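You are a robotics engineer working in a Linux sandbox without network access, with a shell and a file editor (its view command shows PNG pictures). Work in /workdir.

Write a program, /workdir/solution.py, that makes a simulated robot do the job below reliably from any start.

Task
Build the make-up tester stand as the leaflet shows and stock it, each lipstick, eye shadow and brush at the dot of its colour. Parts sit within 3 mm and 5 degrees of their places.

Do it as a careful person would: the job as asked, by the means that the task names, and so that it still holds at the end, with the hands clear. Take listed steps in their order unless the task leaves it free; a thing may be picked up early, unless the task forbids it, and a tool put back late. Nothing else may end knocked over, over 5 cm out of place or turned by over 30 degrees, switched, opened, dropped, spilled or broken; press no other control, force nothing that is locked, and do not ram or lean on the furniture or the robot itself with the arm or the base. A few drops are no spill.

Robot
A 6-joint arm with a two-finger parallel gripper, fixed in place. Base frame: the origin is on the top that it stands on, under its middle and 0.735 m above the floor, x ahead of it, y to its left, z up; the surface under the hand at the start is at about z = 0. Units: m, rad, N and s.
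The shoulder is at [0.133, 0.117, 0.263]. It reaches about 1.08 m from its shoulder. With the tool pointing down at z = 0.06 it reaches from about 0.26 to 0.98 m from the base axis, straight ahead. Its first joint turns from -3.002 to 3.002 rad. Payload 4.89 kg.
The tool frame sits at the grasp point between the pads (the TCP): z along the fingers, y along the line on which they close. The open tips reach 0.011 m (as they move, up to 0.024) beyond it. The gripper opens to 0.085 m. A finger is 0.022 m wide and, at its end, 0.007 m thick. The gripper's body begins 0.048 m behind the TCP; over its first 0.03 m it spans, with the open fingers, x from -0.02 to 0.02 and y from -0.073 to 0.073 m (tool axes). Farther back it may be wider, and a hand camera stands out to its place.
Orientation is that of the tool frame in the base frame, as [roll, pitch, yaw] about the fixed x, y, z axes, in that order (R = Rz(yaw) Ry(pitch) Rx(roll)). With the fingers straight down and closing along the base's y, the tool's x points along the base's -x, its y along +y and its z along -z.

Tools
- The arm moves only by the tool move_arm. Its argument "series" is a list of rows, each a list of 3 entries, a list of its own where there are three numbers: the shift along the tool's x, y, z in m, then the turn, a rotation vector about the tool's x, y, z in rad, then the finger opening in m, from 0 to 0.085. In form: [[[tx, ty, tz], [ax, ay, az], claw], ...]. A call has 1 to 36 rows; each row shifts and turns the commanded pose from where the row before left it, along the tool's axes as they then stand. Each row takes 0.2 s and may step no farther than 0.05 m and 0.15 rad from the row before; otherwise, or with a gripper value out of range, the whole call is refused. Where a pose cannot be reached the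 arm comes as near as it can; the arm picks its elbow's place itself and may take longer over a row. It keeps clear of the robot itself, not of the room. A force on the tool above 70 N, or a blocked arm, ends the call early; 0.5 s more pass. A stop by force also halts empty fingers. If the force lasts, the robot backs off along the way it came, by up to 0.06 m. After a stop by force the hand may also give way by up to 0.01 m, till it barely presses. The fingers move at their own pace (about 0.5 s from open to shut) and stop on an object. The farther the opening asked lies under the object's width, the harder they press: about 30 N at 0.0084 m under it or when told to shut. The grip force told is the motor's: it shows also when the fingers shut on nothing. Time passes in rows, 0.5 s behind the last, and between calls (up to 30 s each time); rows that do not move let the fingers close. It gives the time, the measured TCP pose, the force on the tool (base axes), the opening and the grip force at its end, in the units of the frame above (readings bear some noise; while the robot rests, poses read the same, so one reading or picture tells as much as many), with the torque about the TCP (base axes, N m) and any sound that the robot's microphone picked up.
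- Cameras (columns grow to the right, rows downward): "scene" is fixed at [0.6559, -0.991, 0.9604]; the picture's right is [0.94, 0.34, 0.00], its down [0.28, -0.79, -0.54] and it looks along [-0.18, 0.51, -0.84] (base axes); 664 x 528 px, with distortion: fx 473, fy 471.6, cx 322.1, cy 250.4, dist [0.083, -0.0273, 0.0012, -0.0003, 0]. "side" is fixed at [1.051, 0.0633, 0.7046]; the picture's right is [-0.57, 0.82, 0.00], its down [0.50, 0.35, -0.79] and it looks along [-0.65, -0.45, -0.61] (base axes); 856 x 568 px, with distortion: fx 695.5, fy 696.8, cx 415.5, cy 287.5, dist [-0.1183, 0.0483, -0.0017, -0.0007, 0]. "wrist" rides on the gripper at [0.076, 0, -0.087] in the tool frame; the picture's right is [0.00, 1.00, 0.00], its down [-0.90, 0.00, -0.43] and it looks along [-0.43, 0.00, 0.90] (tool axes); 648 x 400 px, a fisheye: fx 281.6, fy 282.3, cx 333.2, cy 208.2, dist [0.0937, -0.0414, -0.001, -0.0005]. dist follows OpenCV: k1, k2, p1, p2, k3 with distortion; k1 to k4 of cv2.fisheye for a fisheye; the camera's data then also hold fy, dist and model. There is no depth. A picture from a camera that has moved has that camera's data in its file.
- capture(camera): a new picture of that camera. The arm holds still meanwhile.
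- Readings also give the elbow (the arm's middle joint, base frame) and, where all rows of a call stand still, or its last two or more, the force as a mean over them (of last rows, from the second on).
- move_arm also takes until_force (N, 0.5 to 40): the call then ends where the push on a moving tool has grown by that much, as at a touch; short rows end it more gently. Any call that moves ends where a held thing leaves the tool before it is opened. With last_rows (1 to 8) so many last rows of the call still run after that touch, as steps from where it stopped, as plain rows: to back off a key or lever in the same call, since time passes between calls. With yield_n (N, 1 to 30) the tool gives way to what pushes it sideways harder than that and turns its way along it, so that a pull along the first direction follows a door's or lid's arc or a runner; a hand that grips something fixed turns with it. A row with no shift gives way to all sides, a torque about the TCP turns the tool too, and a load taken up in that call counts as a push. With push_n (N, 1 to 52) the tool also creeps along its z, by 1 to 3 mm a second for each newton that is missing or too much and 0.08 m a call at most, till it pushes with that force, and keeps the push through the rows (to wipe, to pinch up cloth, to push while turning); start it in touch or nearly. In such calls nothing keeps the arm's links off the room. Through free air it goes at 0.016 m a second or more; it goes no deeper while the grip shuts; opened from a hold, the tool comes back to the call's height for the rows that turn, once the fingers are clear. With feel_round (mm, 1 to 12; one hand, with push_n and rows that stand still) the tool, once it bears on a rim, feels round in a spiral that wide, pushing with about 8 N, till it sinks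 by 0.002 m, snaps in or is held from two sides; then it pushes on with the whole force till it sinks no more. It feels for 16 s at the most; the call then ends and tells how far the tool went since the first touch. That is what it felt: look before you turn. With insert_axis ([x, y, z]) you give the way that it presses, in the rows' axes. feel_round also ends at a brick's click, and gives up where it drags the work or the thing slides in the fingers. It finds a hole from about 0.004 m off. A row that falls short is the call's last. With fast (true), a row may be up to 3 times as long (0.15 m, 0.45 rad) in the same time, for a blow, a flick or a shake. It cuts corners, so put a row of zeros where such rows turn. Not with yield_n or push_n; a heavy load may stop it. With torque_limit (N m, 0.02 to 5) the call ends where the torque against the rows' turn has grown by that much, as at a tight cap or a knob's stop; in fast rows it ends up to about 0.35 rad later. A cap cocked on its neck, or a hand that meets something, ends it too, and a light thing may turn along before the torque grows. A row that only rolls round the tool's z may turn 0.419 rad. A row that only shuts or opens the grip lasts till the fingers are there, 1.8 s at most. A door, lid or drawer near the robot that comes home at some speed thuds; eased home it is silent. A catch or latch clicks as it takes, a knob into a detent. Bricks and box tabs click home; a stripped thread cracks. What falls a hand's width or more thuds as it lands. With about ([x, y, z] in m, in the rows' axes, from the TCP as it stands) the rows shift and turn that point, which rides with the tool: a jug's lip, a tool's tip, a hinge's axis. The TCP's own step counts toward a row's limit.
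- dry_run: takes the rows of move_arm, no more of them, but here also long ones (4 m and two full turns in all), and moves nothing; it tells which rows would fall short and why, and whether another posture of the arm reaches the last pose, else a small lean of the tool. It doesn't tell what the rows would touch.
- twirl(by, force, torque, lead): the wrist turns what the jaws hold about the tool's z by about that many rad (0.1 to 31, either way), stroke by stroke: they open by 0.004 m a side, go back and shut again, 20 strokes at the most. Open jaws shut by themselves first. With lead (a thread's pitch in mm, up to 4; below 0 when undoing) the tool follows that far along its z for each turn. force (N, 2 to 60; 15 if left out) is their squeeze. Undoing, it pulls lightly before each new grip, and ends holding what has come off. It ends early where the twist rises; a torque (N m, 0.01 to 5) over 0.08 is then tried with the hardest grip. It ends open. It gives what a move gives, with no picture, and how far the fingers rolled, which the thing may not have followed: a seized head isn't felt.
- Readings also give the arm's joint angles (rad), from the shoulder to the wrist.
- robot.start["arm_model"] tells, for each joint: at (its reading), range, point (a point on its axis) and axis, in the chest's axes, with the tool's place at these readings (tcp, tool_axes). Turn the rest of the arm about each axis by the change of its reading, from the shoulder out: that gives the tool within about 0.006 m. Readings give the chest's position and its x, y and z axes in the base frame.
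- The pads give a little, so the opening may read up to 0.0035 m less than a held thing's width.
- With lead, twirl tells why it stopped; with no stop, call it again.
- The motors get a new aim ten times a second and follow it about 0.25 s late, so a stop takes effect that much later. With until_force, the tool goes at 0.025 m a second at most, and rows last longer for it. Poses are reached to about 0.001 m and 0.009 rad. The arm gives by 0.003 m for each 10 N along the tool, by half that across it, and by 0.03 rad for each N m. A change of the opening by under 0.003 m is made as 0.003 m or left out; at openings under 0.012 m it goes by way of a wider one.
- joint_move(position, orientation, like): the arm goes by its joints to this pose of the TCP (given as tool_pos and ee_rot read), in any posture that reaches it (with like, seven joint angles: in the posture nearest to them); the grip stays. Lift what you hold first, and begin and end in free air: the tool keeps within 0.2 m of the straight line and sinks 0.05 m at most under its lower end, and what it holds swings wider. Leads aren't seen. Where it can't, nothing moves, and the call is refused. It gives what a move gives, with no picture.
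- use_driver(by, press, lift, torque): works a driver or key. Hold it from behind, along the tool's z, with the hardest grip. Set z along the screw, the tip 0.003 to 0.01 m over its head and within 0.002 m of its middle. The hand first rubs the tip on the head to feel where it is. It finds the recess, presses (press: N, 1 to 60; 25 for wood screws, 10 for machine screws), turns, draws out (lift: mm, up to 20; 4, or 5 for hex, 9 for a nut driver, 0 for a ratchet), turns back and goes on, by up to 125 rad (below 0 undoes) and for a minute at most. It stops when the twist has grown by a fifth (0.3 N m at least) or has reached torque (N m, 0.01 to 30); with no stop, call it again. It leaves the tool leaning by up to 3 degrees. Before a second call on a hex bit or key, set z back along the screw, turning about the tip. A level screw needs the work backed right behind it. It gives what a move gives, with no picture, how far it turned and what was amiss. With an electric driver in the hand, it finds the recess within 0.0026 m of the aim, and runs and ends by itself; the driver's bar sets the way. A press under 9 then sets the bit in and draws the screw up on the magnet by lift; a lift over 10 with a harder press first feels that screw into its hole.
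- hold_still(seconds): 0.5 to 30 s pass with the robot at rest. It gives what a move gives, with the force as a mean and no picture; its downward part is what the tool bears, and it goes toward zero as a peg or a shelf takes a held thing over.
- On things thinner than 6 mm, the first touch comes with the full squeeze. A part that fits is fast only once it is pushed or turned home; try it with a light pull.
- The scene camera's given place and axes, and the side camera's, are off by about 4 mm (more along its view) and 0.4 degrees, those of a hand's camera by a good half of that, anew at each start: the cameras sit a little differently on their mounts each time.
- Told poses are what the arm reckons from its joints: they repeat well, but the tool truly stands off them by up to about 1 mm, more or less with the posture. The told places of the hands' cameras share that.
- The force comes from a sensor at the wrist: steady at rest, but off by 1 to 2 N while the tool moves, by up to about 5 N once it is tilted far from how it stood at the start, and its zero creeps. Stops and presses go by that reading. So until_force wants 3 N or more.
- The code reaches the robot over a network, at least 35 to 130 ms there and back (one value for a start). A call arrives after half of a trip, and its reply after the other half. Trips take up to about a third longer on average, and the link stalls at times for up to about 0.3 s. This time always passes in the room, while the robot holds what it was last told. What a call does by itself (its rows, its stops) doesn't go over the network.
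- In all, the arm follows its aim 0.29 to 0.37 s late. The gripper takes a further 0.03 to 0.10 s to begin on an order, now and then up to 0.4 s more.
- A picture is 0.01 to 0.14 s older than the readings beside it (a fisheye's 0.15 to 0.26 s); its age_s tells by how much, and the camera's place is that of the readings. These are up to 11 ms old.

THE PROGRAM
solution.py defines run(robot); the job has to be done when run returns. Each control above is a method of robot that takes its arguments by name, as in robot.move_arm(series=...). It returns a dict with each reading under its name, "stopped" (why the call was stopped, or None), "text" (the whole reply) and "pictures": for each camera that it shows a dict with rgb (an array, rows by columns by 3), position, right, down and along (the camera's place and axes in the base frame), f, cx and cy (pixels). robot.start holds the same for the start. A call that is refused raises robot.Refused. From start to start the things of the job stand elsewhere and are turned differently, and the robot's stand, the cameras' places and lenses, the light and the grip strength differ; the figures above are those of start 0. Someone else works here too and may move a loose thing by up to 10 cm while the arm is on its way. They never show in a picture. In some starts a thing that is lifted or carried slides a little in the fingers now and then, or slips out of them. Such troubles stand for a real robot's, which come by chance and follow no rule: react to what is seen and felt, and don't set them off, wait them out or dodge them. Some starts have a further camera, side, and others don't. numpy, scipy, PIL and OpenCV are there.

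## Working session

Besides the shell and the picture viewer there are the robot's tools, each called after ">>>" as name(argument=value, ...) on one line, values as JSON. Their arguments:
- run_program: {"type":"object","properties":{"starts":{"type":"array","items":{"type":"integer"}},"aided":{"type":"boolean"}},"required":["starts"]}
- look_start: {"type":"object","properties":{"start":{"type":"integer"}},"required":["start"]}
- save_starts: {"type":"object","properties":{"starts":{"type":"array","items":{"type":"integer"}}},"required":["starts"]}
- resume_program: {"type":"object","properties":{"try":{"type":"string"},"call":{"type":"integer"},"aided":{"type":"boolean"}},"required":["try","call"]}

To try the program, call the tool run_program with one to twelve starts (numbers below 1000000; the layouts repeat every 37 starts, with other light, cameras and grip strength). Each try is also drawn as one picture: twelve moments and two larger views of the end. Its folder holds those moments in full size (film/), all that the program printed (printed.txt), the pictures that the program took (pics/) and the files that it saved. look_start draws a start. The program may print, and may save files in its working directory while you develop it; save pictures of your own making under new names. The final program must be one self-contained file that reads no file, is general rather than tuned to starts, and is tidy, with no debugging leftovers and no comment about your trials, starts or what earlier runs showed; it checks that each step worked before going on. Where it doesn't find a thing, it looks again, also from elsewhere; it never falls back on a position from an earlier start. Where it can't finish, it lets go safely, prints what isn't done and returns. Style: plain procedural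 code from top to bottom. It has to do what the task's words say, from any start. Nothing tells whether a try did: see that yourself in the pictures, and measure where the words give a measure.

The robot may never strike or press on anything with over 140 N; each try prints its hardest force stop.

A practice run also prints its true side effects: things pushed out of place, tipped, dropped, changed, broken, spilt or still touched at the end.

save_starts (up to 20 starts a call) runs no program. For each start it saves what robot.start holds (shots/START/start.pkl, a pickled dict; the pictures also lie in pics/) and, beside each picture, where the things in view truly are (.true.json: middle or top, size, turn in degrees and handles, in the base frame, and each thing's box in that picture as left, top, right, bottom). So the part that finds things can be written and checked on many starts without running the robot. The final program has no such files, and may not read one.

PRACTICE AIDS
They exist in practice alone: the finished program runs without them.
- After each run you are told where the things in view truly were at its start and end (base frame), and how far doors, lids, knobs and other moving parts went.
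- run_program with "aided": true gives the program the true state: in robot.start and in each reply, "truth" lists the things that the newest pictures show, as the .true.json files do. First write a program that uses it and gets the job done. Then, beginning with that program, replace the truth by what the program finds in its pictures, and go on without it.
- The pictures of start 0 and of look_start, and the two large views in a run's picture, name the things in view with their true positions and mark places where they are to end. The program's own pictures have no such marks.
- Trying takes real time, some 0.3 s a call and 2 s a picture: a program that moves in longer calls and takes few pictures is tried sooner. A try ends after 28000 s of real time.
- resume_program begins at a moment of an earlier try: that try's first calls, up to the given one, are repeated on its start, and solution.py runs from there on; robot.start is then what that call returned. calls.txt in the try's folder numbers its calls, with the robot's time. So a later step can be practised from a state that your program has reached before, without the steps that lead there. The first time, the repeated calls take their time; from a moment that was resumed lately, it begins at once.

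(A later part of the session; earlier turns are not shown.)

```bash
cd /workdir; cat src/a_head.py src/b_blocks.py src/b_shapes.py src/c_things.py
```

```text
"""Build the make-up tester stand and stock it.

The steps follow the leaflet: riser, lipsticks, eye shadows, posts, mirror, header, brushes.
Every part is found in the hand camera's pictures, looked at again just before it is gripped,
measured in the fingers, felt into its seat and then looked at once more.

Lengths are in metres, except in the tables of shapes, which are in millimetres.
A pose is a 4 x 4 matrix in the robot's base frame. A part's origin is the middle of its foot.
"""
from itertools import groupby, islice, permutations, product
from types import SimpleNamespace

import cv2
import numpy as np
from scipy.ndimage import maximum_filter1d
from scipy.optimize import least_squares, linear_sum_assignment
from scipy.spatial.transform import Rotation

MM = 0.001
X, Y, Z = np.eye(3)


# ------------------------------------------------------------------ geometry

def turn(vector):
    return cv2.Rodrigues(np.array(vector, float))[0]


def turn_of(matrix):
    return Rotation.from_matrix(matrix).as_rotvec()


def pose_of(position=(0, 0, 0), axes=np.eye(3)):
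    pose = np.eye(4)
    pose[:3, :3] = axes
    pose[:3, 3] = position
    return pose


def upright(x, y, z, yaw=0.0):
    return pose_of((x, y, z), turn(Z * yaw))


def shifted(pose, shift):
    return pose_of(pose[:3, 3] + shift, pose[:3, :3])


def inverse(pose):
    return pose_of(-pose[:3, 3] @ pose[:3, :3], pose[:3, :3].T)


def carried(pose, points):
    return np.asarray(points) @ pose[:3, :3].T + pose[:3, 3]


def yaw_of(pose):
    return np.arctan2(pose[1, 0], pose[0, 0])


def is_upright(pose):
    return pose[2, 2] > 0.95


def length(vectors):
    return np.linalg.norm(vectors, axis=-1)


def unit(vectors):
    return vectors / np.maximum(length(vectors), 1e-12)[..., None]


def wrapped(angle, period=2 * np.pi):
    return (angle + period / 2) % period - period / 2


def angle_between(a, b):
    return np.arccos(np.clip(unit(a) @ unit(b), -1, 1))


def circle(count):
    """Unit vectors all round the z axis."""
    angles = (np.arange(count) + 0.5) * 2 * np.pi / count
    return np.stack([np.cos(angles), np.sin(angles), 0 * angles], 1)

# ------------------------------------------------------------------ blocks
# A block is [middle, nine numbers of its axes, half sizes, radius of the edges along its z].

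NOTHING = np.empty((0, 16))


def block(x, y, z, radius=0.0):
    """A block from its spans in millimetres; a single number stands for a span about zero."""
    spans = np.array([(-s / 2, s / 2) if np.isscalar(s) else sorted(s) for s in (x, y, z)], float) * MM
    return np.r_[spans.mean(1), np.eye(3).ravel(), np.ptp(spans, axis=1) / 2, radius * MM]


def rod(width, z):
    return block(width, width, z, width / 2)


def block_parts(blocks):
    """Middle, axes, the half sizes without the rounding, and the radius."""
    axes = blocks[..., 3:12].reshape(blocks.shape[:-1] + (3, 3))
    return blocks[..., :3], axes, blocks[..., 12:15] - blocks[..., 15:] * (1, 1, 0), blocks[..., 15:]


def placed(pose, blocks):
    """Blocks carried to a pose, or to each of many poses."""
    pose, blocks = np.asarray(pose)[..., None, :, :], np.asarray(blocks)
    middles = (pose[..., :3, :3] @ blocks[:, :3, None])[..., 0] + pose[..., :3, 3]
    axes = (pose[..., :3, :3] @ block_parts(blocks)[1]).reshape(middles.shape[:-1] + (9,))
    return np.concatenate([middles, axes, np.broadcast_to(blocks[:, 12:], middles.shape[:-1] + (4,))], -1)


def extent(blocks, ways):
    """How far blocks reach out from their middles in some directions."""
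    _, axes, core, radius = block_parts(blocks)
    local = np.abs(ways @ axes)
    return (local * core[..., None, :]).sum(-1) + radius * np.hypot(local[..., 0], local[..., 1])


def bottom_of(blocks):
    return (blocks[:, 2] - extent(blocks, Z[None])[:, 0]).min()


def nearest_in(blocks, points):
    middle, axes, core, radius = block_parts(blocks)
    local = ((points - middle)[..., None, :] @ axes)[..., 0, :]
    inside = np.clip(local, -core, core)
    over = (local - inside) * (1, 1, 0)
    return middle + (axes @ (inside + unit(over) * np.minimum(length(over)[..., None], radius))[..., None])[..., 0]


def block_points(blocks, step):
    """Points all over the faces of some blocks."""
    points = []
    for b in blocks:
        spans = [np.linspace(-h, h, int(np.ceil(2 * h / step)) + 1) for h in b[12:15]]
        grid = np.stack(np.meshgrid(*spans), -1).reshape(-1, 3)
        grid = grid[(np.abs(grid) > b[12:15] - 1e-9).any(1)]
        points.append(nearest_in(b, b[:3] + grid @ block_parts(b)[1].T))
    return np.vstack(points)


def clearance(first, second, most=0.03):
    """For each of several sets of blocks, its least distance from the blocks of the second; negative if they meet."""
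    apart_boxes = (np.abs(first[..., :, None, :3] - second[..., None, :, :3])
                   - extent(first, np.eye(3))[..., :, None, :] - extent(second, np.eye(3))[..., None, :, :])
    which, i, j = np.nonzero(apart_boxes.max(-1) < most)
    a, b = first[which, i], second[j] if second.ndim == 2 else second[which, j]
    sides_a, sides_b = (block_parts(s)[1].swapaxes(1, 2) for s in (a, b))
    ways, on_a = [sides_a, sides_b, np.cross(sides_a[:, :, None], sides_b[:, None]).reshape(-1, 9, 3)], a[:, :3]
    for _ in range(3):
        on_b = nearest_in(b, on_a)
        on_a = nearest_in(a, on_b)
        ways.append((on_a - on_b)[:, None])
    ways = np.concatenate(ways, 1)
    ways = np.where(length(ways)[..., None] > 1e-6, unit(ways), Z)
    gaps = np.abs(np.einsum("pwi,pi->pw", ways, a[:, :3] - b[:, :3])) - extent(a, ways) - extent(b, ways)
    least = np.full(len(first), most)
    np.minimum.at(least, which, gaps.max(1, initial=-1))
    return least


def hidden_by(blocks, points, eye, grow=0.0):
    """Which points lie in or behind some blocks as seen from the eye."""
    blocks, hidden, ways = np.reshape(blocks, (-1, 16)), np.zeros(len(points), bool), eye - points
    share = np.clip(((blocks[:, :3] - eye) @ -ways.T) / (ways ** 2).sum(1), 0, 1)
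    miss = ((blocks[:, :3] - eye) ** 2).sum(1)[:, None] + share * (share * (ways ** 2).sum(1)
                                                                   + 2 * (blocks[:, :3] - eye) @ ways.T)
    i, j = np.nonzero(miss < (length(blocks[:, 12:15])[:, None] + 0.002) ** 2)
    middle, axes, core, _ = block_parts(blocks[i])
    start, way = (((v[:, None] @ axes)[:, 0]) for v in (points[j] - middle, ways[j]))
    way[np.abs(way) < 1e-9] = 1e-9
    half = blocks[i, 12:15] + grow
    enter, leave = np.sort([(-half - start) / way, (half - start) / way], 0)
    flat = (way[:, :2] ** 2).sum(1)
    near = -(start * way)[:, :2].sum(1) / flat
    chord = np.sqrt(np.maximum(near ** 2 - ((start[:, :2] ** 2).sum(1) - half[:, 0] ** 2) / flat, 0))
    is_round = core[:, :2].max(1) < 1e-9
    enter[is_round, :2], leave[is_round, :2] = (near - chord)[is_round, None], (near + chord)[is_round, None]
    hidden[j[np.maximum(enter.max(1), 0) < np.minimum(leave.min(1), 1)]] = True
    return hidden



# ------------------------------------------------------------------ shapes
# An edge point is [place, direction, normal of one face, normal of the other face].

def line_edge(a, b, face, other, step=3.0):
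    a, b = np.array(a, float), np.array(b, float)
    count = max(2, int(length(b - a) / step))
    share = (np.arange(count)[:, None] + 0.75) / (count + 0.5)
    return np.hstack([(a + share * (b - a)) * MM, np.tile(np.r_[unit(b - a), face, other], (count, 1))])


def ring_edge(x, y, z, radius, face=Z, outward=False, count=20):
    out = circle(count)
    faces = np.tile(face, (count, 1)) * 1.0
    return np.hstack([(out * radius + (x, y, z)) * MM, np.cross(Z, out), faces, out if outward else faces])


def rim_edge(corners, z, step=3.0, face=Z):
    """The outline of a figure on a level face."""
    pairs = zip(corners, corners[1:] + corners[:1])
    return np.vstack([line_edge((*a, z), (*b, z), face, face, step) for a, b in pairs])


def rectangle(x, y, long, wide):
    return [(x + i * long / 2, y + j * wide / 2) for i, j in ((-1, -1), (1, -1), (1, 1), (-1, 1))]


def box_edges(long, wide, high, step=4.0, least=8):
    half, middle, edges = np.array([long, wide, high]) / 2, Z * high / 2, []
    for along, first, second in ((X, Y, Z), (Y, Z, X), (Z, X, Y)):
        reach = along * (half - 1.0)
        for i in (-1, 1):
            for j in (-1, 1):
                at = middle + (i * first + j * second) * half
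                edges.append(line_edge(at - reach, at + reach, i * first, j * second,
                                       min(step, 2 * length(reach) / least)))
    return np.vstack(edges)


def shape_of(blocks, edges, profile=(), balls=(), opaque=None):
    """A round thing's profile holds stretches of (height, radius), its balls are (height, radius, half length).

    The opaque blocks hide the shape's own edges.
    """
    return SimpleNamespace(blocks=np.array(blocks), edges=np.vstack(edges), profile=profile, balls=np.array(balls) * MM,
                           opaque=np.array(blocks if opaque is None else opaque))


# The base, seen from its front: x to the right, y to the back.
BASE_TOP = 22.5
WELL_FLOOR = 16.5
ROW_X = -22.0
RISER_HOLES = [-82.5 + 33 * i for i in range(6)]
WELLS = [(-102.0 + 51 * i, -56.0) for i in range(5)]
LIPSTICK_DOTS = [(ROW_X + x, -19.0) for x in RISER_HOLES]
POST_HOLES = [(ROW_X - 82, 63.0), (ROW_X + 82, 63.0)]
BRUSH_HOLES = [(110.0, -10.0), (110.0, 26.0), (110.0, 62.0)]
BRUSH_DOTS = [(125.5, y) for _, y in BRUSH_HOLES]


def base_shape():
    edges = [ring_edge(x, y, BASE_TOP, 6.1) for x, y in LIPSTICK_DOTS]
    edges += [ring_edge(x, y, WELL_FLOOR, 7.8) for x, y in WELLS[:4]]
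    edges += [ring_edge(x, y, BASE_TOP, 4.8) for x, y in BRUSH_DOTS]
    edges += [ring_edge(x, y, BASE_TOP, 5.4) for x, y in BRUSH_HOLES]
    edges += [rim_edge(rectangle(x, y, 18.2, 14), BASE_TOP, 2.0) for x, y in POST_HOLES]
    return shape_of([block(270, 164, (0, BASE_TOP), 10)], edges, opaque=NOTHING)


def riser_shape():
    edges = [ring_edge(x, 0, 27.5, 9.5, count=24) for x in RISER_HOLES] + [box_edges(200, 30, 27.2)]
    return shape_of([block(200, 30, (0, 28))], edges)


def lipstick_shape():
    edges = [ring_edge(0, 0, 0, 8.7, -Z, True), ring_edge(0, 0, 40.3, 8.7, Z, True),
             ring_edge(0, 0, 40.3, 7.2, 0 * Z, True), ring_edge(0, 0, 52.4, 7.2, Z, True),
             ring_edge(0, 0, 52.4, 5.8, 0 * Z, True)]
    profile = [[(1, 8.7), (39, 8.7)], [(41, 7.2), (52, 7.2)], [(53, 5.8), (61, 5.8)]]
    case = [rod(18, (0, 40)), rod(14.6, (40, 52.5))]
    return shape_of(case + [rod(12, (52.5, 68)), rod(7, (68, 72))], edges, profile, [(61.5, 5.8, 10.1)],
                    case + [rod(12, (52.5, 65))])


def shadow_shape():
    edges = [ring_edge(0, 0, 0, 18, -Z, True, 36), ring_edge(0, 0, 17.2, 18, Z, True, 48),
             ring_edge(0, 0, 17.6, 15.2, count=48)]
    return shape_of([rod(36, (0, 18))], edges, [[(1, 18), (16.5, 18)]])


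def post_shape():
    side = [(9, -6.8), (9, -2.8), (4, -2.8), (4, 2.8), (9, 2.8), (9, 6.8)]
    edges = [rim_edge(side + [(-x, -y) for x, y in side], 134.7, 1.0)]
    for i, j in product((-1, 1), (-1, 1)):
        edges += [line_edge((9 * i, 6.8 * j, 2), (9 * i, 6.8 * j, 132), X * i, Y * j, 4.0),
                  line_edge((9 * i, 2.8 * j, 0), (9 * i, 6.8 * j, 0), -Z, X * i, 1.0),
                  line_edge((0, 6.8 * j, 0), (9 * i, 6.8 * j, 0), -Z, Y * j, 2.0)]
    return shape_of([block(18, 14, (0, 135))], edges)


def mirror_shape():
    return shape_of([block(154, 4, (0, 103))], [box_edges(154, 3.6, 103)])


def header_shape():
    sockets = [rim_edge(rectangle(x, 0, 18.6, 14.4), 0, 2.0, -Z) for x in (-82, 82)]
    return shape_of([block(200, 23, (0, 31))], [box_edges(200, 23, 30.8, 5.0, 14)] + sockets)


def brush_shape(ferrule, head, half, tall):
    """A handle, a ferrule that widens to this width, and a head of this width and half length."""
    edges = [ring_edge(0, 0, 0, 5.1, -Z, True, 16), ring_edge(0, 0, 81.2, 5.1, 0 * Z, True, 16),
             ring_edge(0, 0, 101.5, ferrule / 2, 0 * Z, True, 16)]
    profile = [[(1, 5.1), (80, 5.1)], [(82, 5.1), (100.5, ferrule / 2)],
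               [(102.5, ferrule / 2 + 0.2), (tall - half - 3, 0.465 * head)]]
    stem = [rod(10.3, (0, 84)), rod(ferrule, (84, 102))]
    return shape_of(stem + [rod(0.75 * head, (102, tall)), rod(head, (107, tall - 6))], edges, profile,
                    [(tall - half, head / 2, half)], stem + [rod(0.8 * head, (tall - 1.6 * half, tall - 0.4 * half))])


HOLDERS = {"post": [block(28, 28, (-4, 21))], "brush": [rod(31, (-4, 21))], "mirror": [block(110, 20, (-4, 18))]}


def tip_reach(gap):
    """How far the finger tips stand out beyond the TCP at this opening."""
    return 0.011 + np.sqrt(0.0575 ** 2 - (gap / 2 - 0.0055) ** 2) - 0.044


def hand_blocks(gap):
    """The hand in the tool frame. The two pads come first."""
    side, tip = gap / 2 / MM, tip_reach(gap) / MM
    knuckle = 64 + 0.25 * side
    blocks = [block(22, (s * side, s * (side + 7.5)), (tip - 37.5, tip)) for s in (-1, 1)]
    for s in (-1, 1):
        blocks += [block(15, (s * (side + 5), s * (side + 13)), (tip - 38, tip - 16)),
                   block(27, (s * (side + 1), s * (side + 31)), (tip - 56, tip - 37)),
                   block(38, (s * (0.5 * side + 6), s * (0.5 * (side + 31 + knuckle))), (tip - 72, tip - 50))]
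    return np.array(blocks + [block(40, 2 * knuckle, (-98, -58)), block(40, 56, (-60, -48)), rod(82, (-298, -86)),
                              block((36, 98), 30, (-127, -84)), block((-60, -36), 38, (-127, -80))])


# The leaflet's frame lies in its sheet: x along the lower edge, z up the sheet, y to its back.
LEAFLET_LEAN = pose_of(axes=turn(-X * np.radians(30)))


def leaflet_shape():
    def frame(x0, x1, z0, z1):
        corners = [(x0, 0, z0), (x1, 0, z0), (x1, 0, z1), (x0, 0, z1)]
        return [line_edge(a, b, -Y, -Y, 6.0) for a, b in zip(corners, corners[1:] + corners[:1])]

    edges = frame(-210, 210, 3, 303) + frame(45, 159, 14, 80) + frame(51, 134, 67, 77) + frame(51, 134, 45, 58)
    foot = placed(inverse(LEAFLET_LEAN), [block(422, (2, 200), (0, 4))])
    return shape_of([block(422, (0, 4), (0, 305)), foot[0]], edges, opaque=NOTHING)


# ------------------------------------------------------------------ the things of the job

LIPSTICK_COLOURS = {"beige": [(222, 178, 128), (242, 196, 168)], "pink": [(234, 144, 148), (244, 168, 180)],
                    "orange": [(236, 136, 88), (250, 162, 140)], "red": [(202, 62, 45), (238, 80, 78)],
                    "purple": [(140, 84, 112), (195, 90, 164)], "brown": [(122, 90, 60), (172, 108, 80)]}
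SHADOW_COLOURS = {"blue": (150, 186, 246), "teal": (125, 243, 238), "green": (190, 243, 140),
                  "yellow": (248, 228, 178), "grey": (243, 236, 232)}
SHADED_COLOURS = {"blue": (100, 135, 170), "teal": (70, 150, 130), "green": (98, 132, 62),
                  "yellow": (190, 170, 90), "grey": (135, 135, 125)}
BRUSH_COLOURS = {"eye": (64, 106, 160), "blush": (214, 134, 150), "bronzer": (40, 33, 29)}
BRUSH_SIZES = {"eye": (10, 10.4, 6.4, 114.5), "blush": (12.4, 17.6, 10, 125), "bronzer": (14.4, 24.6, 14, 134)}
HOLE, CASE, GOLD, HAIR = (11, 5, 4), (80, 78, 76), (140, 98, 43), (148, 110, 85)
SALMON, PAPER = (240, 182, 168), (240, 234, 218)
DARK_LINE = None
BARS = ("riser", "header")


def spots(colour, width, points):
    """Points of a thing that show a colour, in patches of about this width."""
    return SimpleNamespace(colour=colour, width=width * MM, points=np.array(points, float).reshape(-1, 3) * MM)


def on_axis(*heights):
    return [(0, 0, z) for z in heights]


def resting(shape, axes):
    """The pose in which a shape lies on the ground at the origin when it is turned like this."""
    return pose_of(-Z * bottom_of(placed(pose_of(axes=axes), shape.blocks)), axes)


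def make_thing(name, kind, shape, looks, period, falls=(), seat=None):
    """The period is the turn about its z axis that leaves the thing the same; 0 for a round thing."""
    return SimpleNamespace(name=name, kind=kind, shape=shape, looks=looks, period=period, seat=seat,
                           rests=[np.eye(4)] + [resting(shape, axes) for axes in falls],
                           points=block_points(shape.blocks, 0.007), pose=None, last=None, holder=NOTHING,
                           members=[], shades=None, failed_grips=[], lost=False, done=False, seen=False)


def make_leaflet():
    discs = [(80, 115, 175), (60, 155, 140), (110, 155, 60), (222, 182, 62)]
    looks = [spots(c, 15, (59 + 21.5 * i, 0, 24)) for i, c in enumerate(discs)]
    looks += [spots((218, 145, 112), 12, [(x, 0, 72) for x in (58, 80, 105, 128)]),
              spots((85, 70, 55), 14, [(-70, 0, 237), (-40, 0, 231), (55, 0, 51), (130, 0, 51)]),
              spots((125, 122, 112), 25, [(x, 0, 286) for x in range(-185, 135, 40)]),
              spots(PAPER, 200, [(x, 0, z) for x in (-180, -20, 20, 185) for z in (25, 70)]
                    + [(x, 0, 300) for x in (-190, -100, 0, 100, 190)])]
    leaflet = make_thing("leaflet", "leaflet", leaflet_shape(), looks, 2 * np.pi)
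    leaflet.rests = [LEAFLET_LEAN]
    return leaflet


def make_base():
    wells = [(135, 175, 235), (110, 228, 222), (178, 225, 125), (244, 215, 150)]
    dots = [(240, 205, 175), (246, 175, 185), (248, 165, 120), (240, 115, 110), (180, 115, 175), (175, 130, 105)]
    looks = [spots(c, 15, (*at, WELL_FLOOR)) for c, at in zip(wells, WELLS)]
    looks += [spots(c, 12, (*at, BASE_TOP)) for c, at in zip(dots, LIPSTICK_DOTS)]
    looks += [spots((125, 118, 105), 14, [(*at, BASE_TOP) for at in POST_HOLES + BRUSH_HOLES]),
              spots(PAPER, 200, [(x, y, BASE_TOP) for x in (-128, 90) for y in (-30, 40, 74)])]
    return make_thing("base", "base", base_shape(), looks, 2 * np.pi)


def make_stand(base, built):
    """The base with some parts built on it, as one thing."""
    stand = make_base()
    stand.members = [base] + built
    for part in built:
        stand.shape.edges = np.vstack([stand.shape.edges, part.shape.edges + np.r_[part.seat[:3, 3], np.zeros(9)]])
        stand.shape.opaque = np.vstack([stand.shape.opaque, placed(part.seat, part.shape.opaque)])
        for i, at in enumerate(WELLS[:4]):
            if length(part.seat[:2, 3] / MM - at) < 1:
                stand.looks[i] = spots(part.looks[0].colour, 30, carried(part.seat, part.looks[0].points) / MM)
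    return stand


def make_parts():
    """The parts in the leaflet's order, each with its seat in the base's frame."""
    def seat(at, height):
        return upright(at[0] * MM, at[1] * MM, height * MM)

    side, face = turn(Y * np.pi / 2), turn(X * np.pi / 2)
    looks = [spots(HOLE, 19, [(x + dx, 0, 26) for x in np.roll(RISER_HOLES, 3) for dx in (0, -3, 3)])]
    parts = [make_thing("riser", "riser", riser_shape(), looks, np.pi, [face, side], seat((ROW_X, 8), 16.8))]
    for (name, (case, stick)), x in zip(LIPSTICK_COLOURS.items(), RISER_HOLES):
        looks = [spots(case, 17, on_axis(20, 5, 12, 28, 35)), spots(stick, 12, on_axis(56, 60, 64, 69))]
        parts.append(make_thing(name + " lipstick", "lipstick", lipstick_shape(), looks, 0, [side],
                                seat((ROW_X + x, 8), 30)))
    for (name, colour), at in zip(SHADOW_COLOURS.items(), WELLS):
        looks = [spots(colour, 30, np.vstack([np.zeros(3), circle(6) * 11]) + Z * 18.2),
                 spots(DARK_LINE, 4, circle(12) * 16.7 + Z * 16)]
        falls = [turn(Y * np.pi), side]
        parts.append(make_thing(name + " eye shadow", "shadow", shadow_shape(), looks, 0, falls, seat(at, 17)))
    for name, at in zip(("left post", "right post"), POST_HOLES):
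        looks = [spots(GOLD, 18, on_axis(80, 32, 45, 60, 95, 110, 122, 130))]
        parts.append(make_thing(name, "post", post_shape(), looks, np.pi, [side, face], seat(at, 4.8)))
    parts.append(make_thing("mirror", "mirror", mirror_shape(), [], np.pi, seat=seat((ROW_X, 63), BASE_TOP)))
    looks = [spots(SALMON, 22, [(0, 0, 16)] + [(x, y, z) for x in (-93, -60, -25, 25, 60, 93)
                                               for y, z in ((-7, 10), (7, 10), (0, 25))])]
    parts.append(make_thing("header", "header", header_shape(), looks, np.pi, [face, side], seat((ROW_X, 63), 128.3)))
    for (name, colour), at in zip(BRUSH_COLOURS.items(), BRUSH_HOLES):
        _, head, _, tall = size = BRUSH_SIZES[name]
        looks = [spots(colour, 11, on_axis(55, 30, 42, 66, 76)), spots(HAIR, head, on_axis(106, tall - 7))]
        parts.append(make_thing(name + " brush", "brush", brush_shape(*size), looks, 0, [side], seat(at, 5)))
    return parts
```

```bash
cd /workdir; cat src/e_arm.py src/g_plan.py src/i_grip.py
```

```text
# ------------------------------------------------------------------ the arm

SHOULDER = np.array([0.06, 0.0, 0.263])
UPPER_ARM, FOREARM, SIDE_STEP, WRIST_STEP, HAND_LENGTH = 0.425, 0.392, 0.134, 0.1, 0.242
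JOINT_LOW = np.array([-2.95, -1.63, 0.18, -1.13, 0.25, -3.03])
JOINT_HIGH = np.array([2.95, 1.93, 2.8, 4.74, 2.9, 3.03])
EASY_LOW = JOINT_LOW + (0.18, 0.18, 0.12, 0.18, 0.18, 0.17)
EASY_HIGH = JOINT_HIGH - (0.1, 0.1, 0.04, 0.1, 0.1, 0.17)
OPEN, SQUEEZE = 0.085, 0.009
DOWN = np.diag([-1.0, 1, -1])


def joints_at(pose):
    """The six joint angles that put the tool at a pose with the elbow up, or None if it is out of reach."""
    wrist = pose[:3, 3] - HAND_LENGTH * pose[:3, 2] - SHOULDER
    span = np.hypot(wrist[0], wrist[1])
    if span < SIDE_STEP + 0.04:
        return None
    swing = np.arctan2(wrist[1], wrist[0]) - np.arcsin(SIDE_STEP / span)
    local = turn(-Z * swing)
    (ax, _, az), (wx, _, wz), (ahead, _, up) = local @ pose[:3, 0], local @ pose[:3, 2], local @ wrist
    pitch, lean = np.arctan2(-wx, -wz), np.arcsin(np.clip(local[1] @ pose[:3, 2], -1, 1))
    ahead, up = ahead - WRIST_STEP * np.cos(pitch), up + WRIST_STEP * np.sin(pitch)
    bend = (ahead ** 2 + up ** 2 - UPPER_ARM ** 2 - FOREARM ** 2) / (2 * UPPER_ARM * FOREARM)
    if abs(bend) > 1:
        return None
    elbow = np.arccos(bend)
    lift = np.arctan2(ahead, up) - np.arctan2(FOREARM * np.sin(elbow), UPPER_ARM + FOREARM * bend)
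    zero = np.array([-np.cos(pitch), 0, np.sin(pitch)])
    roll = np.arctan2(local @ pose[:3, 0] @ np.cross(local @ pose[:3, 2], zero), ax * zero[0] + az * zero[2])
    joints = np.array([swing, lift, elbow, lift + elbow - pitch, np.pi / 2 - lean, roll])
    return joints if (joints > JOINT_LOW).all() and (joints < JOINT_HIGH).all() else None


def within_easy_reach(pose):
    joints = joints_at(pose)
    return joints is not None and (joints > EASY_LOW).all() and (joints < EASY_HIGH).all()


def arm_at(joints):
    """The poses of upper arm, forearm, wrist and tool at these joint angles."""
    swing, lift, elbow, flex, lean, roll = joints
    upper = pose_of(SHOULDER, turn(Z * swing) @ turn(Y * lift))
    fore = upper @ pose_of(Z * UPPER_ARM, turn(Y * elbow))
    wrist = fore @ pose_of(Z * FOREARM + Y * SIDE_STEP, turn(-Y * flex))
    axes = turn(X * (np.pi / 2 - lean)) @ DOWN @ turn(Z * roll)
    return upper, fore, wrist, wrist @ pose_of(X * WRIST_STEP + HAND_LENGTH * axes[:, 2], axes)


def hand_pose(reading):
    return pose_of(reading["tool_pos"], Rotation.from_euler("xyz", reading["ee_rot"]).as_matrix())


def between(a, b, share):
    spin = turn(share * turn_of(b[:3, :3] @ a[:3, :3].T))
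    return pose_of(a[:3, 3] + share * (b[:3, 3] - a[:3, 3]), spin @ a[:3, :3])


def apart(a, b):
    """Distance and angle between two poses."""
    return length(a[:3, 3] - b[:3, 3]), length(turn_of(a[:3, :3].T @ b[:3, :3]))


def line(a, b, step):
    """The poses after a on the straight way to b."""
    distance, angle = apart(a, b)
    count = max(1, int(np.ceil(distance / step)), int(np.ceil(angle / 0.13)))
    return [between(a, b, (i + 1) / count) for i in range(count)]


def note_reading(job, reading):
    job.reading, job.hand = reading, hand_pose(reading)


def move(job, poses=(), gap=None, step=0.04, rest=2, **options):
    """Lead the tool from where it is in straight lines through some poses; returns why it stopped early, or None."""
    job.gap = job.gap if gap is None else float(np.clip(gap, 0, OPEN))
    stations = [job.hand]
    for pose in poses:
        stations += line(stations[-1], pose, step) if max(apart(stations[-1], pose)) > 2e-4 else []
    stations += stations[-1:] * rest
    steps = [inverse(a) @ b for a, b in zip(stations, stations[1:])]
    rows = [[np.round(s[:3, 3], 7).tolist(), np.round(turn_of(s[:3, :3]), 7).tolist(), job.gap] for s in steps]
    for first in range(0, len(rows), 36):
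        note_reading(job, job.robot.move_arm(series=rows[first:first + 36], **options))
        if job.reading["stopped"]:
            break
    return job.reading["stopped"]


def holds(job):
    """Whether something keeps the fingers apart."""
    return job.reading["finger_gap"] > job.gap + 0.0015 and "left the tool" not in (job.reading["stopped"] or "")


def load_blocks(job):
    return NOTHING if job.load is None else placed(job.hold, job.load.shape.blocks)


def snapshot(job):
    """A picture of the hand camera. Its place is reckoned from the tool's, so that both have the same error."""
    picture = job.robot.capture(camera="wrist")["pictures"]["wrist"]
    hand, load = placed(job.hand, hand_blocks(job.reading["finger_gap"])[:-3]), placed(job.hand, load_blocks(job))
    return make_view({**picture, "position": carried(job.hand, job.camera[:3, 3])}, job.mount, hand, load)


# ------------------------------------------------------------------ keeping clear

ACROSS, AHEAD = pose_of(axes=turn(-X * np.pi / 2)), pose_of(axes=turn(Y * np.pi / 2))
TABLE = block(4000, 4000, (-100, 0))
ROBOT_STAND = np.array([block((-125, 155), (-215, 135), (50, 104)), rod(220, (0, 60)),
                        block((-110, -40), (-200, -130), (100, 1200), 35)])
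ROBOT_COLUMN = placed(upright(*SHOULDER[:2], 0), [rod(155, (100, 335))])
ARM_LINKS = [np.vstack([placed(ACROSS, [rod(126, (40, 220))]), block(104, (86, 190), (0, 425), 52)]),
             np.vstack([placed(ACROSS, [rod(126, (-60, 205))]), rod(96, (0, 392))]),
             np.vstack([placed(ACROSS, [rod(92, (-190, 0))]), placed(AHEAD, [rod(92, (-60, 100))])])]


def arm_blocks(postures):
    """For each row of joint angles: the shoulder's housing, upper arm, elbow, forearm and the wrist's two housings."""
    frames = np.array([arm_at(joints) for joints in postures])
    return np.concatenate([placed(frames[:, i], links) for i, links in enumerate(ARM_LINKS)], 1)


def standing(job, but=()):
    """The things whose places are known, without the one in the hand."""
    return [t for t in job.things if t.pose is not None and t is not job.load and not any(t is b for b in but)]


def blocks_of(things):
    return np.vstack([NOTHING] + [placed(thing.pose, thing.shape.blocks) for thing in things])


def obstacles(job, but=()):
    return np.vstack([TABLE, ROBOT_STAND, blocks_of(standing(job, but))] + [part.holder for part in job.parts])


def room(poses, gap, world, load=NOTHING):
    """The clearance of arm, hand and load (blocks in the tool's frame) at each pose; -1 where it is out of reach."""
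    joints = [joints_at(pose) for pose in poses]
    reached = [i for i, angles in enumerate(joints) if angles is not None]
    result = np.full(len(poses), -1.0)
    if reached:
        hands = placed([poses[i] for i in reached], np.vstack([hand_blocks(gap), load]))
        arms = arm_blocks([joints[i] for i in reached])
        ends = np.concatenate([hands, arms[:, 5:]], 1)
        result[reached] = np.min([clearance(hands, world), clearance(arms, world, 0.04) - 0.01,
                                  clearance(ends, arms[:, :2], 0.04) - 0.01, clearance(ends, ROBOT_COLUMN)], 0)
    return result


# ------------------------------------------------------------------ ways through the room

def raised(pose, rise):
    """A pose this much higher, moved towards or away from the robot as far as the arm needs."""
    out = unit((pose[:3, 3] - SHOULDER) * (1, 1, 0))
    choices = (shifted(pose, Z * rise + out * d) for d in (0, -0.015, 0.015, -0.03, 0.03, -0.06, 0.06, -0.1))
    return next((choice for choice in choices if within_easy_reach(choice)), None) if rise else pose


def lowest(job, pose):
    """The height of the lowest point of the fingers and their load."""
    return bottom_of(placed(pose, np.vstack([hand_blocks(job.gap)[:2], load_blocks(job)])))


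def swept(a, b):
    """The poses from a to b with all joints turning evenly."""
    first, last = joints_at(a), joints_at(b)
    count = int(max(np.abs((last - first) * (1, 1, 1, 0.5, 0.5, 0.5)).max() / 0.06, apart(a, b)[0] / 0.035)) + 1
    return [arm_at(first + (last - first) * i / count)[3] for i in range(count + 1)]


def is_clear(way, gap, world, load, margin):
    """Whether the straight lines through some poses keep a margin; where it is tight they are tried in small steps."""
    free = room(way, gap, world, load)
    if free.min() <= margin:
        return False
    steps = []
    for a, b, least in zip(way, way[1:], np.minimum(free[:-1], free[1:])):
        stride = np.dot(apart(a, b), (1, 0.15))
        count = int(stride / max(0.004, 2 * (least - margin))) + 1
        steps += [between(a, b, i / count) for i in range(1, count)]
    return not steps or room(steps, gap, world, load).min() > margin


def ways_up(job, pose, height, world, load):
    """The clear ways from a pose to where the fingers and their load are this high, the most direct ones first."""
    out, back = unit((pose[:3, 3] - SHOULDER) * (1, 1, 0)), -pose[:3, 2]
    free, side = room([pose], job.gap, world, load)[0], np.cross(Z, out)
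    asides = [0 * Z, 0.03 * back, 0.03 * out, 0.06 * back, 0.06 * out] + [d * side for d in (0.04, -0.04, 0.15, -0.15)]
    margins = sorted({min(margin, free - 0.001) for margin in (0.006, 0.002)}, reverse=True)
    for least, aside, spread in product(margins, asides, (0, 0.08)):
        corner = shifted(pose, aside)
        top = raised(shifted(corner, out * spread), max(1e-4, height - lowest(job, corner)))
        if top is not None and room([top], job.gap, world, load)[0] > 0.005:
            way = [pose] + line(pose, corner, 0.02) + line(corner, top, 0.02)
            if free == -1 or is_clear(way, job.gap, world, load, least):
                yield [corner, top]


def route(job, start, goal):
    """A clear way between two poses: straight if they are close, else up, across and down. None if there is none."""
    world, load = obstacles(job), load_blocks(job)
    ends = room([start, goal], job.gap, world, load)
    if ends[1] < 0:
        return None
    if ends[0] > 0 and length(start[:2, 3] - goal[:2, 3]) < 0.09 and apart(start, goal)[1] < 0.6:
        if is_clear(swept(start, goal), job.gap, world, load, np.clip(0.7 * ends.min(), 0.003, 0.015)):
            return swept(start, goal)[1:]
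    slid = np.vstack([load, placed(pose_of(Z * 0.022), load)])
    heights = (0.16 if job.load is None else 0.095) + np.array([0, 0.03, 0.06, 0.1, 0.15, 0.21])
    demands = (1, 0.012, slid), (1, 0.006, slid), (3, 0.006, load), (4, 0.001, load)
    for (count, margin, carried_blocks), height in product(demands, heights):
        ups, downs = (list(islice(ways_up(job, end, height, world, load), count)) for end in (start, goal))
        for up, down in product(ups, downs):
            across = swept(up[1], down[1])
            if is_clear(across, job.gap, world, carried_blocks, margin):
                return up + across + [down[0], goal]
    return None


def travel(job, goal):
    """Take the hand to a pose by a clear way; says whether it got there."""
    for _ in range(2):
        way = route(job, job.hand, goal) if job.load is None or holds(job) else None
        if way is None or move(job, way, rest=5):
            return False
        distance, angle = apart(job.hand, goal)
        if distance < 0.004 and angle < 0.03:
            return True
    return False


def swing_high(job, angle):
    """Lift the hand above everything on the table, and swing the arm round by an angle."""
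    high = raised(job.hand, max(0, 0.42 - job.hand[2, 3]))
    if high is not None and travel(job, high) and angle:
        travel(job, pose_of(SHOULDER, turn(Z * angle)) @ shifted(high, -SHOULDER))


def effort(a, b):
    """A measure of the joints' work between two poses."""
    first, last = joints_at(a), joints_at(b)
    return 0 if first is None else np.abs((last - first) * (1, 1, 1, 0.5, 0.5, 0.5)).max()


def keeps_to_table(job, pose):
    """Whether the hand stays out of the unknown room behind the leaflet."""
    return carried(inverse(job.table) @ pose, [0 * Z, job.camera[:3, 3], -HAND_LENGTH * Z])[:, 1].max() < 0.22


def view_from_above(job, point, distance, others=(), heading=None, side=Z):
    """A new picture of a point from about this distance and side, from elsewhere than the other views; or None."""
    sight, poses, costs = turn(-Y * 0.2)[:, 2], [], []
    for lean in np.vstack([0 * Z, circle(6) * 0.3, circle(6) * 0.6, circle(10) * 0.9]):
        for yaw in np.arange(12) * np.pi / 6:
            axes = turn(lean) @ turn(Z * yaw) @ DOWN
            eye = point - distance * axes @ sight
            pose = pose_of(eye - axes @ job.camera[:3, 3], axes)
            spread = min([angle_between(eye - point, view.pose[:3, 3] - point) for view in others], default=1)
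            is_free = lowest(job, pose) > 0.3 * distance and keeps_to_table(job, pose)
            if spread > 0.33 and is_free and within_easy_reach(pose):
                poses.append(pose)
                costs.append(effort(job.hand, pose) + 3 * angle_between(eye - point, side) + length(lean)
                             + (0 if heading is None else 2 * abs(wrapped(yaw_of(pose) - heading))))
    free = room(poses, job.gap, obstacles(job), load_blocks(job))
    for i in [i for i in np.argsort(costs) if free[i] > 0.016][:5]:
        if travel(job, poses[i]):
            return snapshot(job)
        if job.reading["stopped"]:
            break
    return None


def views_of(job, point, distance, count=2):
    views = []
    for _ in range(count):
        view = view_from_above(job, np.asarray(point, float), distance, views)
        views += [view] * (view is not None)
    return views


# ------------------------------------------------------------------ choosing a grip

def rolls(wide, high):
    return [(X * i * np.pi / 2, high if i % 2 else wide) for i in range(4)]


# For each kind, in millimetres and best first: the pairs of faces (their turn, and the width between them),
# the places of the pads along x and along z, and how far the thing is drawn out of and led into a seat.
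# The header is taken off its middle, so that the hand camera sees its end.
GRIPS = {"leaflet": ([(0 * Z, 3), (Z * np.pi, 3)], (0, 40, -40), (290,), 10, 10),
         "riser": (rolls(30, 28), (0, 25, -25, 50, -50), (17, 20, 25), 15, 6),
         "lipstick": ([(0 * Z, 18)], (0,), (28, 32, 24), 18, 14.5),
         "shadow": ([(0 * Z, 36)], (0,), (17,), 12, 6),
         "post": ([(0 * Z, 14), (Z * np.pi / 2, 18)], (0,), (105, 120, 85, 65), 28, 18),
         "mirror": ([(0 * Z, 4)], (0, 25, -25, 50, -50), (72, 86), 30, 117),
         "header": (rolls(23, 31), (-20, -40, -56, -68, -80, 20, 40, 56, 68, 80), (14, 20, 25), 18, 12),
         "brush": ([(0 * Z, 10.3)], (0,), (66, 76, 55, 86, 44), 28, 18)}
FALLEN_HEIGHTS = {"shadow": (1,), "post": (34, 22, 10), "brush": (34, 22, 10)}


def grips(thing):
    """The ways to hold a thing, best first: their cost, the tool's pose in the thing's frame, and the width."""
    faces, alongs, heights, _, _ = GRIPS[thing.kind]
    own, found = thing.shape.blocks, []
    most = 135 if thing.lost else 90
    tilts = np.arange(-most, most + 1, 7.5 if thing.kind in ("brush", "mirror", "header") else 15)
    heights += FALLEN_HEIGHTS.get(thing.kind, ()) * thing.lost
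    sways = (0, 0.035, -0.035) if thing.kind == "mirror" else (0,)
    for (face, (spin, width)), x, (rank, z), depth, tilt, sway in product(enumerate(faces), alongs, enumerate(heights),
                                                                          (9, 4, -1), tilts, sways):
        axes = turn(X * sway) @ turn(Y * np.radians(tilt)) @ DOWN
        tool = pose_of((x * MM, own[0, 1], z * MM) + axes[:, 2] * (depth * MM - tip_reach(width * MM)), axes)
        cost = 0.3 * face + abs(x - alongs[0]) / 60 + 0.15 * rank + (9 - depth) / 10
        cost += (tilt / 45) ** 2 + 0.1 * (tilt != 0) + 0.6 * (sway != 0)
        found.append((cost, pose_of(own[0, :3], turn(spin)) @ shifted(tool, -own[0, :3]), width * MM))
    hands = {w * MM: np.vstack([hand_blocks((w + 7) * MM)[:2], hand_blocks((w + 2) * MM)[2:]]) for _, w in faces}
    free = clearance(np.array([placed(tool, hands[width]) for _, tool, width in found]), own)
    return sorted([grip for grip, gap in zip(found, free) if gap > 0.002], key=lambda grip: grip[0])


def likenesses(thing):
    """The turns about its z axis that leave a thing the same."""
    return [upright(0, 0, 0, yaw) for yaw in np.arange(0, 6.28, thing.period or np.pi / 12)]


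def backed(pose, distance):
    return shifted(pose, -distance * pose[:3, 2])


def stand_off(thing, pose, tool):
    """How far the hand must back off from a grip for its finger tips to be clear of the thing."""
    local = carried(inverse(tool) @ pose, thing.points)
    return 0.025 + 0.014 - local[np.abs(local[:, 0]) < 0.02, 2].min()


def is_sensible(hand):
    """Whether the fingers point down or level, with neither of them under the other."""
    return hand[2, 2] < 0.05 and abs(hand[2, 1]) < 0.6


def best_access(job, thing, pose, tool, width, rise):
    """Of the hand poses that hold a thing at a pose with this grip, the best one: cost, likeness and opening."""
    options = [(like, pose @ like @ tool) for like in likenesses(thing)]
    options = [(like, hand) for like, hand in options if is_sensible(hand) and within_easy_reach(hand)]
    if not options:
        return None
    bottom = bottom_of(placed(pose, thing.shape.blocks))
    floor = placed(upright(*pose[:2, 3], bottom), [block(400, 400, (-20, 0))])
    ground = np.vstack([obstacles(job, [thing])] + [floor] * int(bottom < 0.01))
    free = room([hand for _, hand in options], width + 0.006, ground)
    options = [option for option, gap in zip(options, free) if gap > 0.0012]
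    if not options:
        return None
    away = stand_off(thing, np.eye(4), tool)
    ways = [[hand] + [backed(hand, away * s) for s in (0.25, 0.6, 1)] + [shifted(hand, Z * rise * s) for s in (0.5, 1)]
            for _, hand in options]
    others = [t for t in standing(job, [thing, job.base]) if not (t.done and t.kind == "riser")]
    world, choices = np.vstack([ROBOT_STAND, blocks_of(others)]), []
    for side, extra in ((0.007, 0), (0.003, 0.25)):
        free = room([p for way in ways for p in way], width + 2 * side, world).reshape(len(ways), -1).min(1)
        for (like, hand), way, gap in zip(options, ways, free):
            if gap > 0.0008:
                cost = extra + 2 * max(0, 1 - gap / 0.009) ** 2 + strain(hand) + 0.04 * effort(job.hand, hand)
                choices.append((cost, like, width + 2 * side, way))
    for cost, like, opening, way in sorted(choices, key=lambda choice: choice[0]):
        if room(way, opening, ground).min() > 0.0008:
            return cost, like, opening
    return None


def strain(pose):
    """A cost that grows as the joints near their limits."""
    joints = joints_at(pose)
    return (np.maximum(0, 1 - np.minimum(joints - JOINT_LOW, JOINT_HIGH - joints) / 0.4) ** 2).sum() * 0.5


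def access_to_take(job, thing, tool, width):
    return best_access(job, thing, thing.pose, tool, width, GRIPS[thing.kind][3] * MM)


def plan_carry(job, thing, target, depth, choice=None):
    """The best grip (of a choice, if given) with which a thing can be both taken and set down at a target, or None."""
    best, likes = None, likenesses(thing)
    for cost, tool, width in choice or grips(thing):
        if best is not None and cost > best.cost - 0.15:
            break
        if not all(any(is_sensible(pose @ like @ tool) for like in likes) for pose in (thing.pose, target)):
            continue
        pick = access_to_take(job, thing, tool, width)
        put = pick and best_access(job, thing, target, tool, width, depth + 0.012)
        if put:
            cost += pick[0] + put[0] + sum(apart(tool, failed)[1] < 0.1 for failed in thing.failed_grips)
            if best is None or cost < best.cost:
                best = SimpleNamespace(cost=cost, grip=tool, tool=pick[1] @ tool, width=width, opening=pick[2],
                                       target=target, spin=put[1] @ inverse(pick[1]), release=put[2], direct=False)
    return best
```

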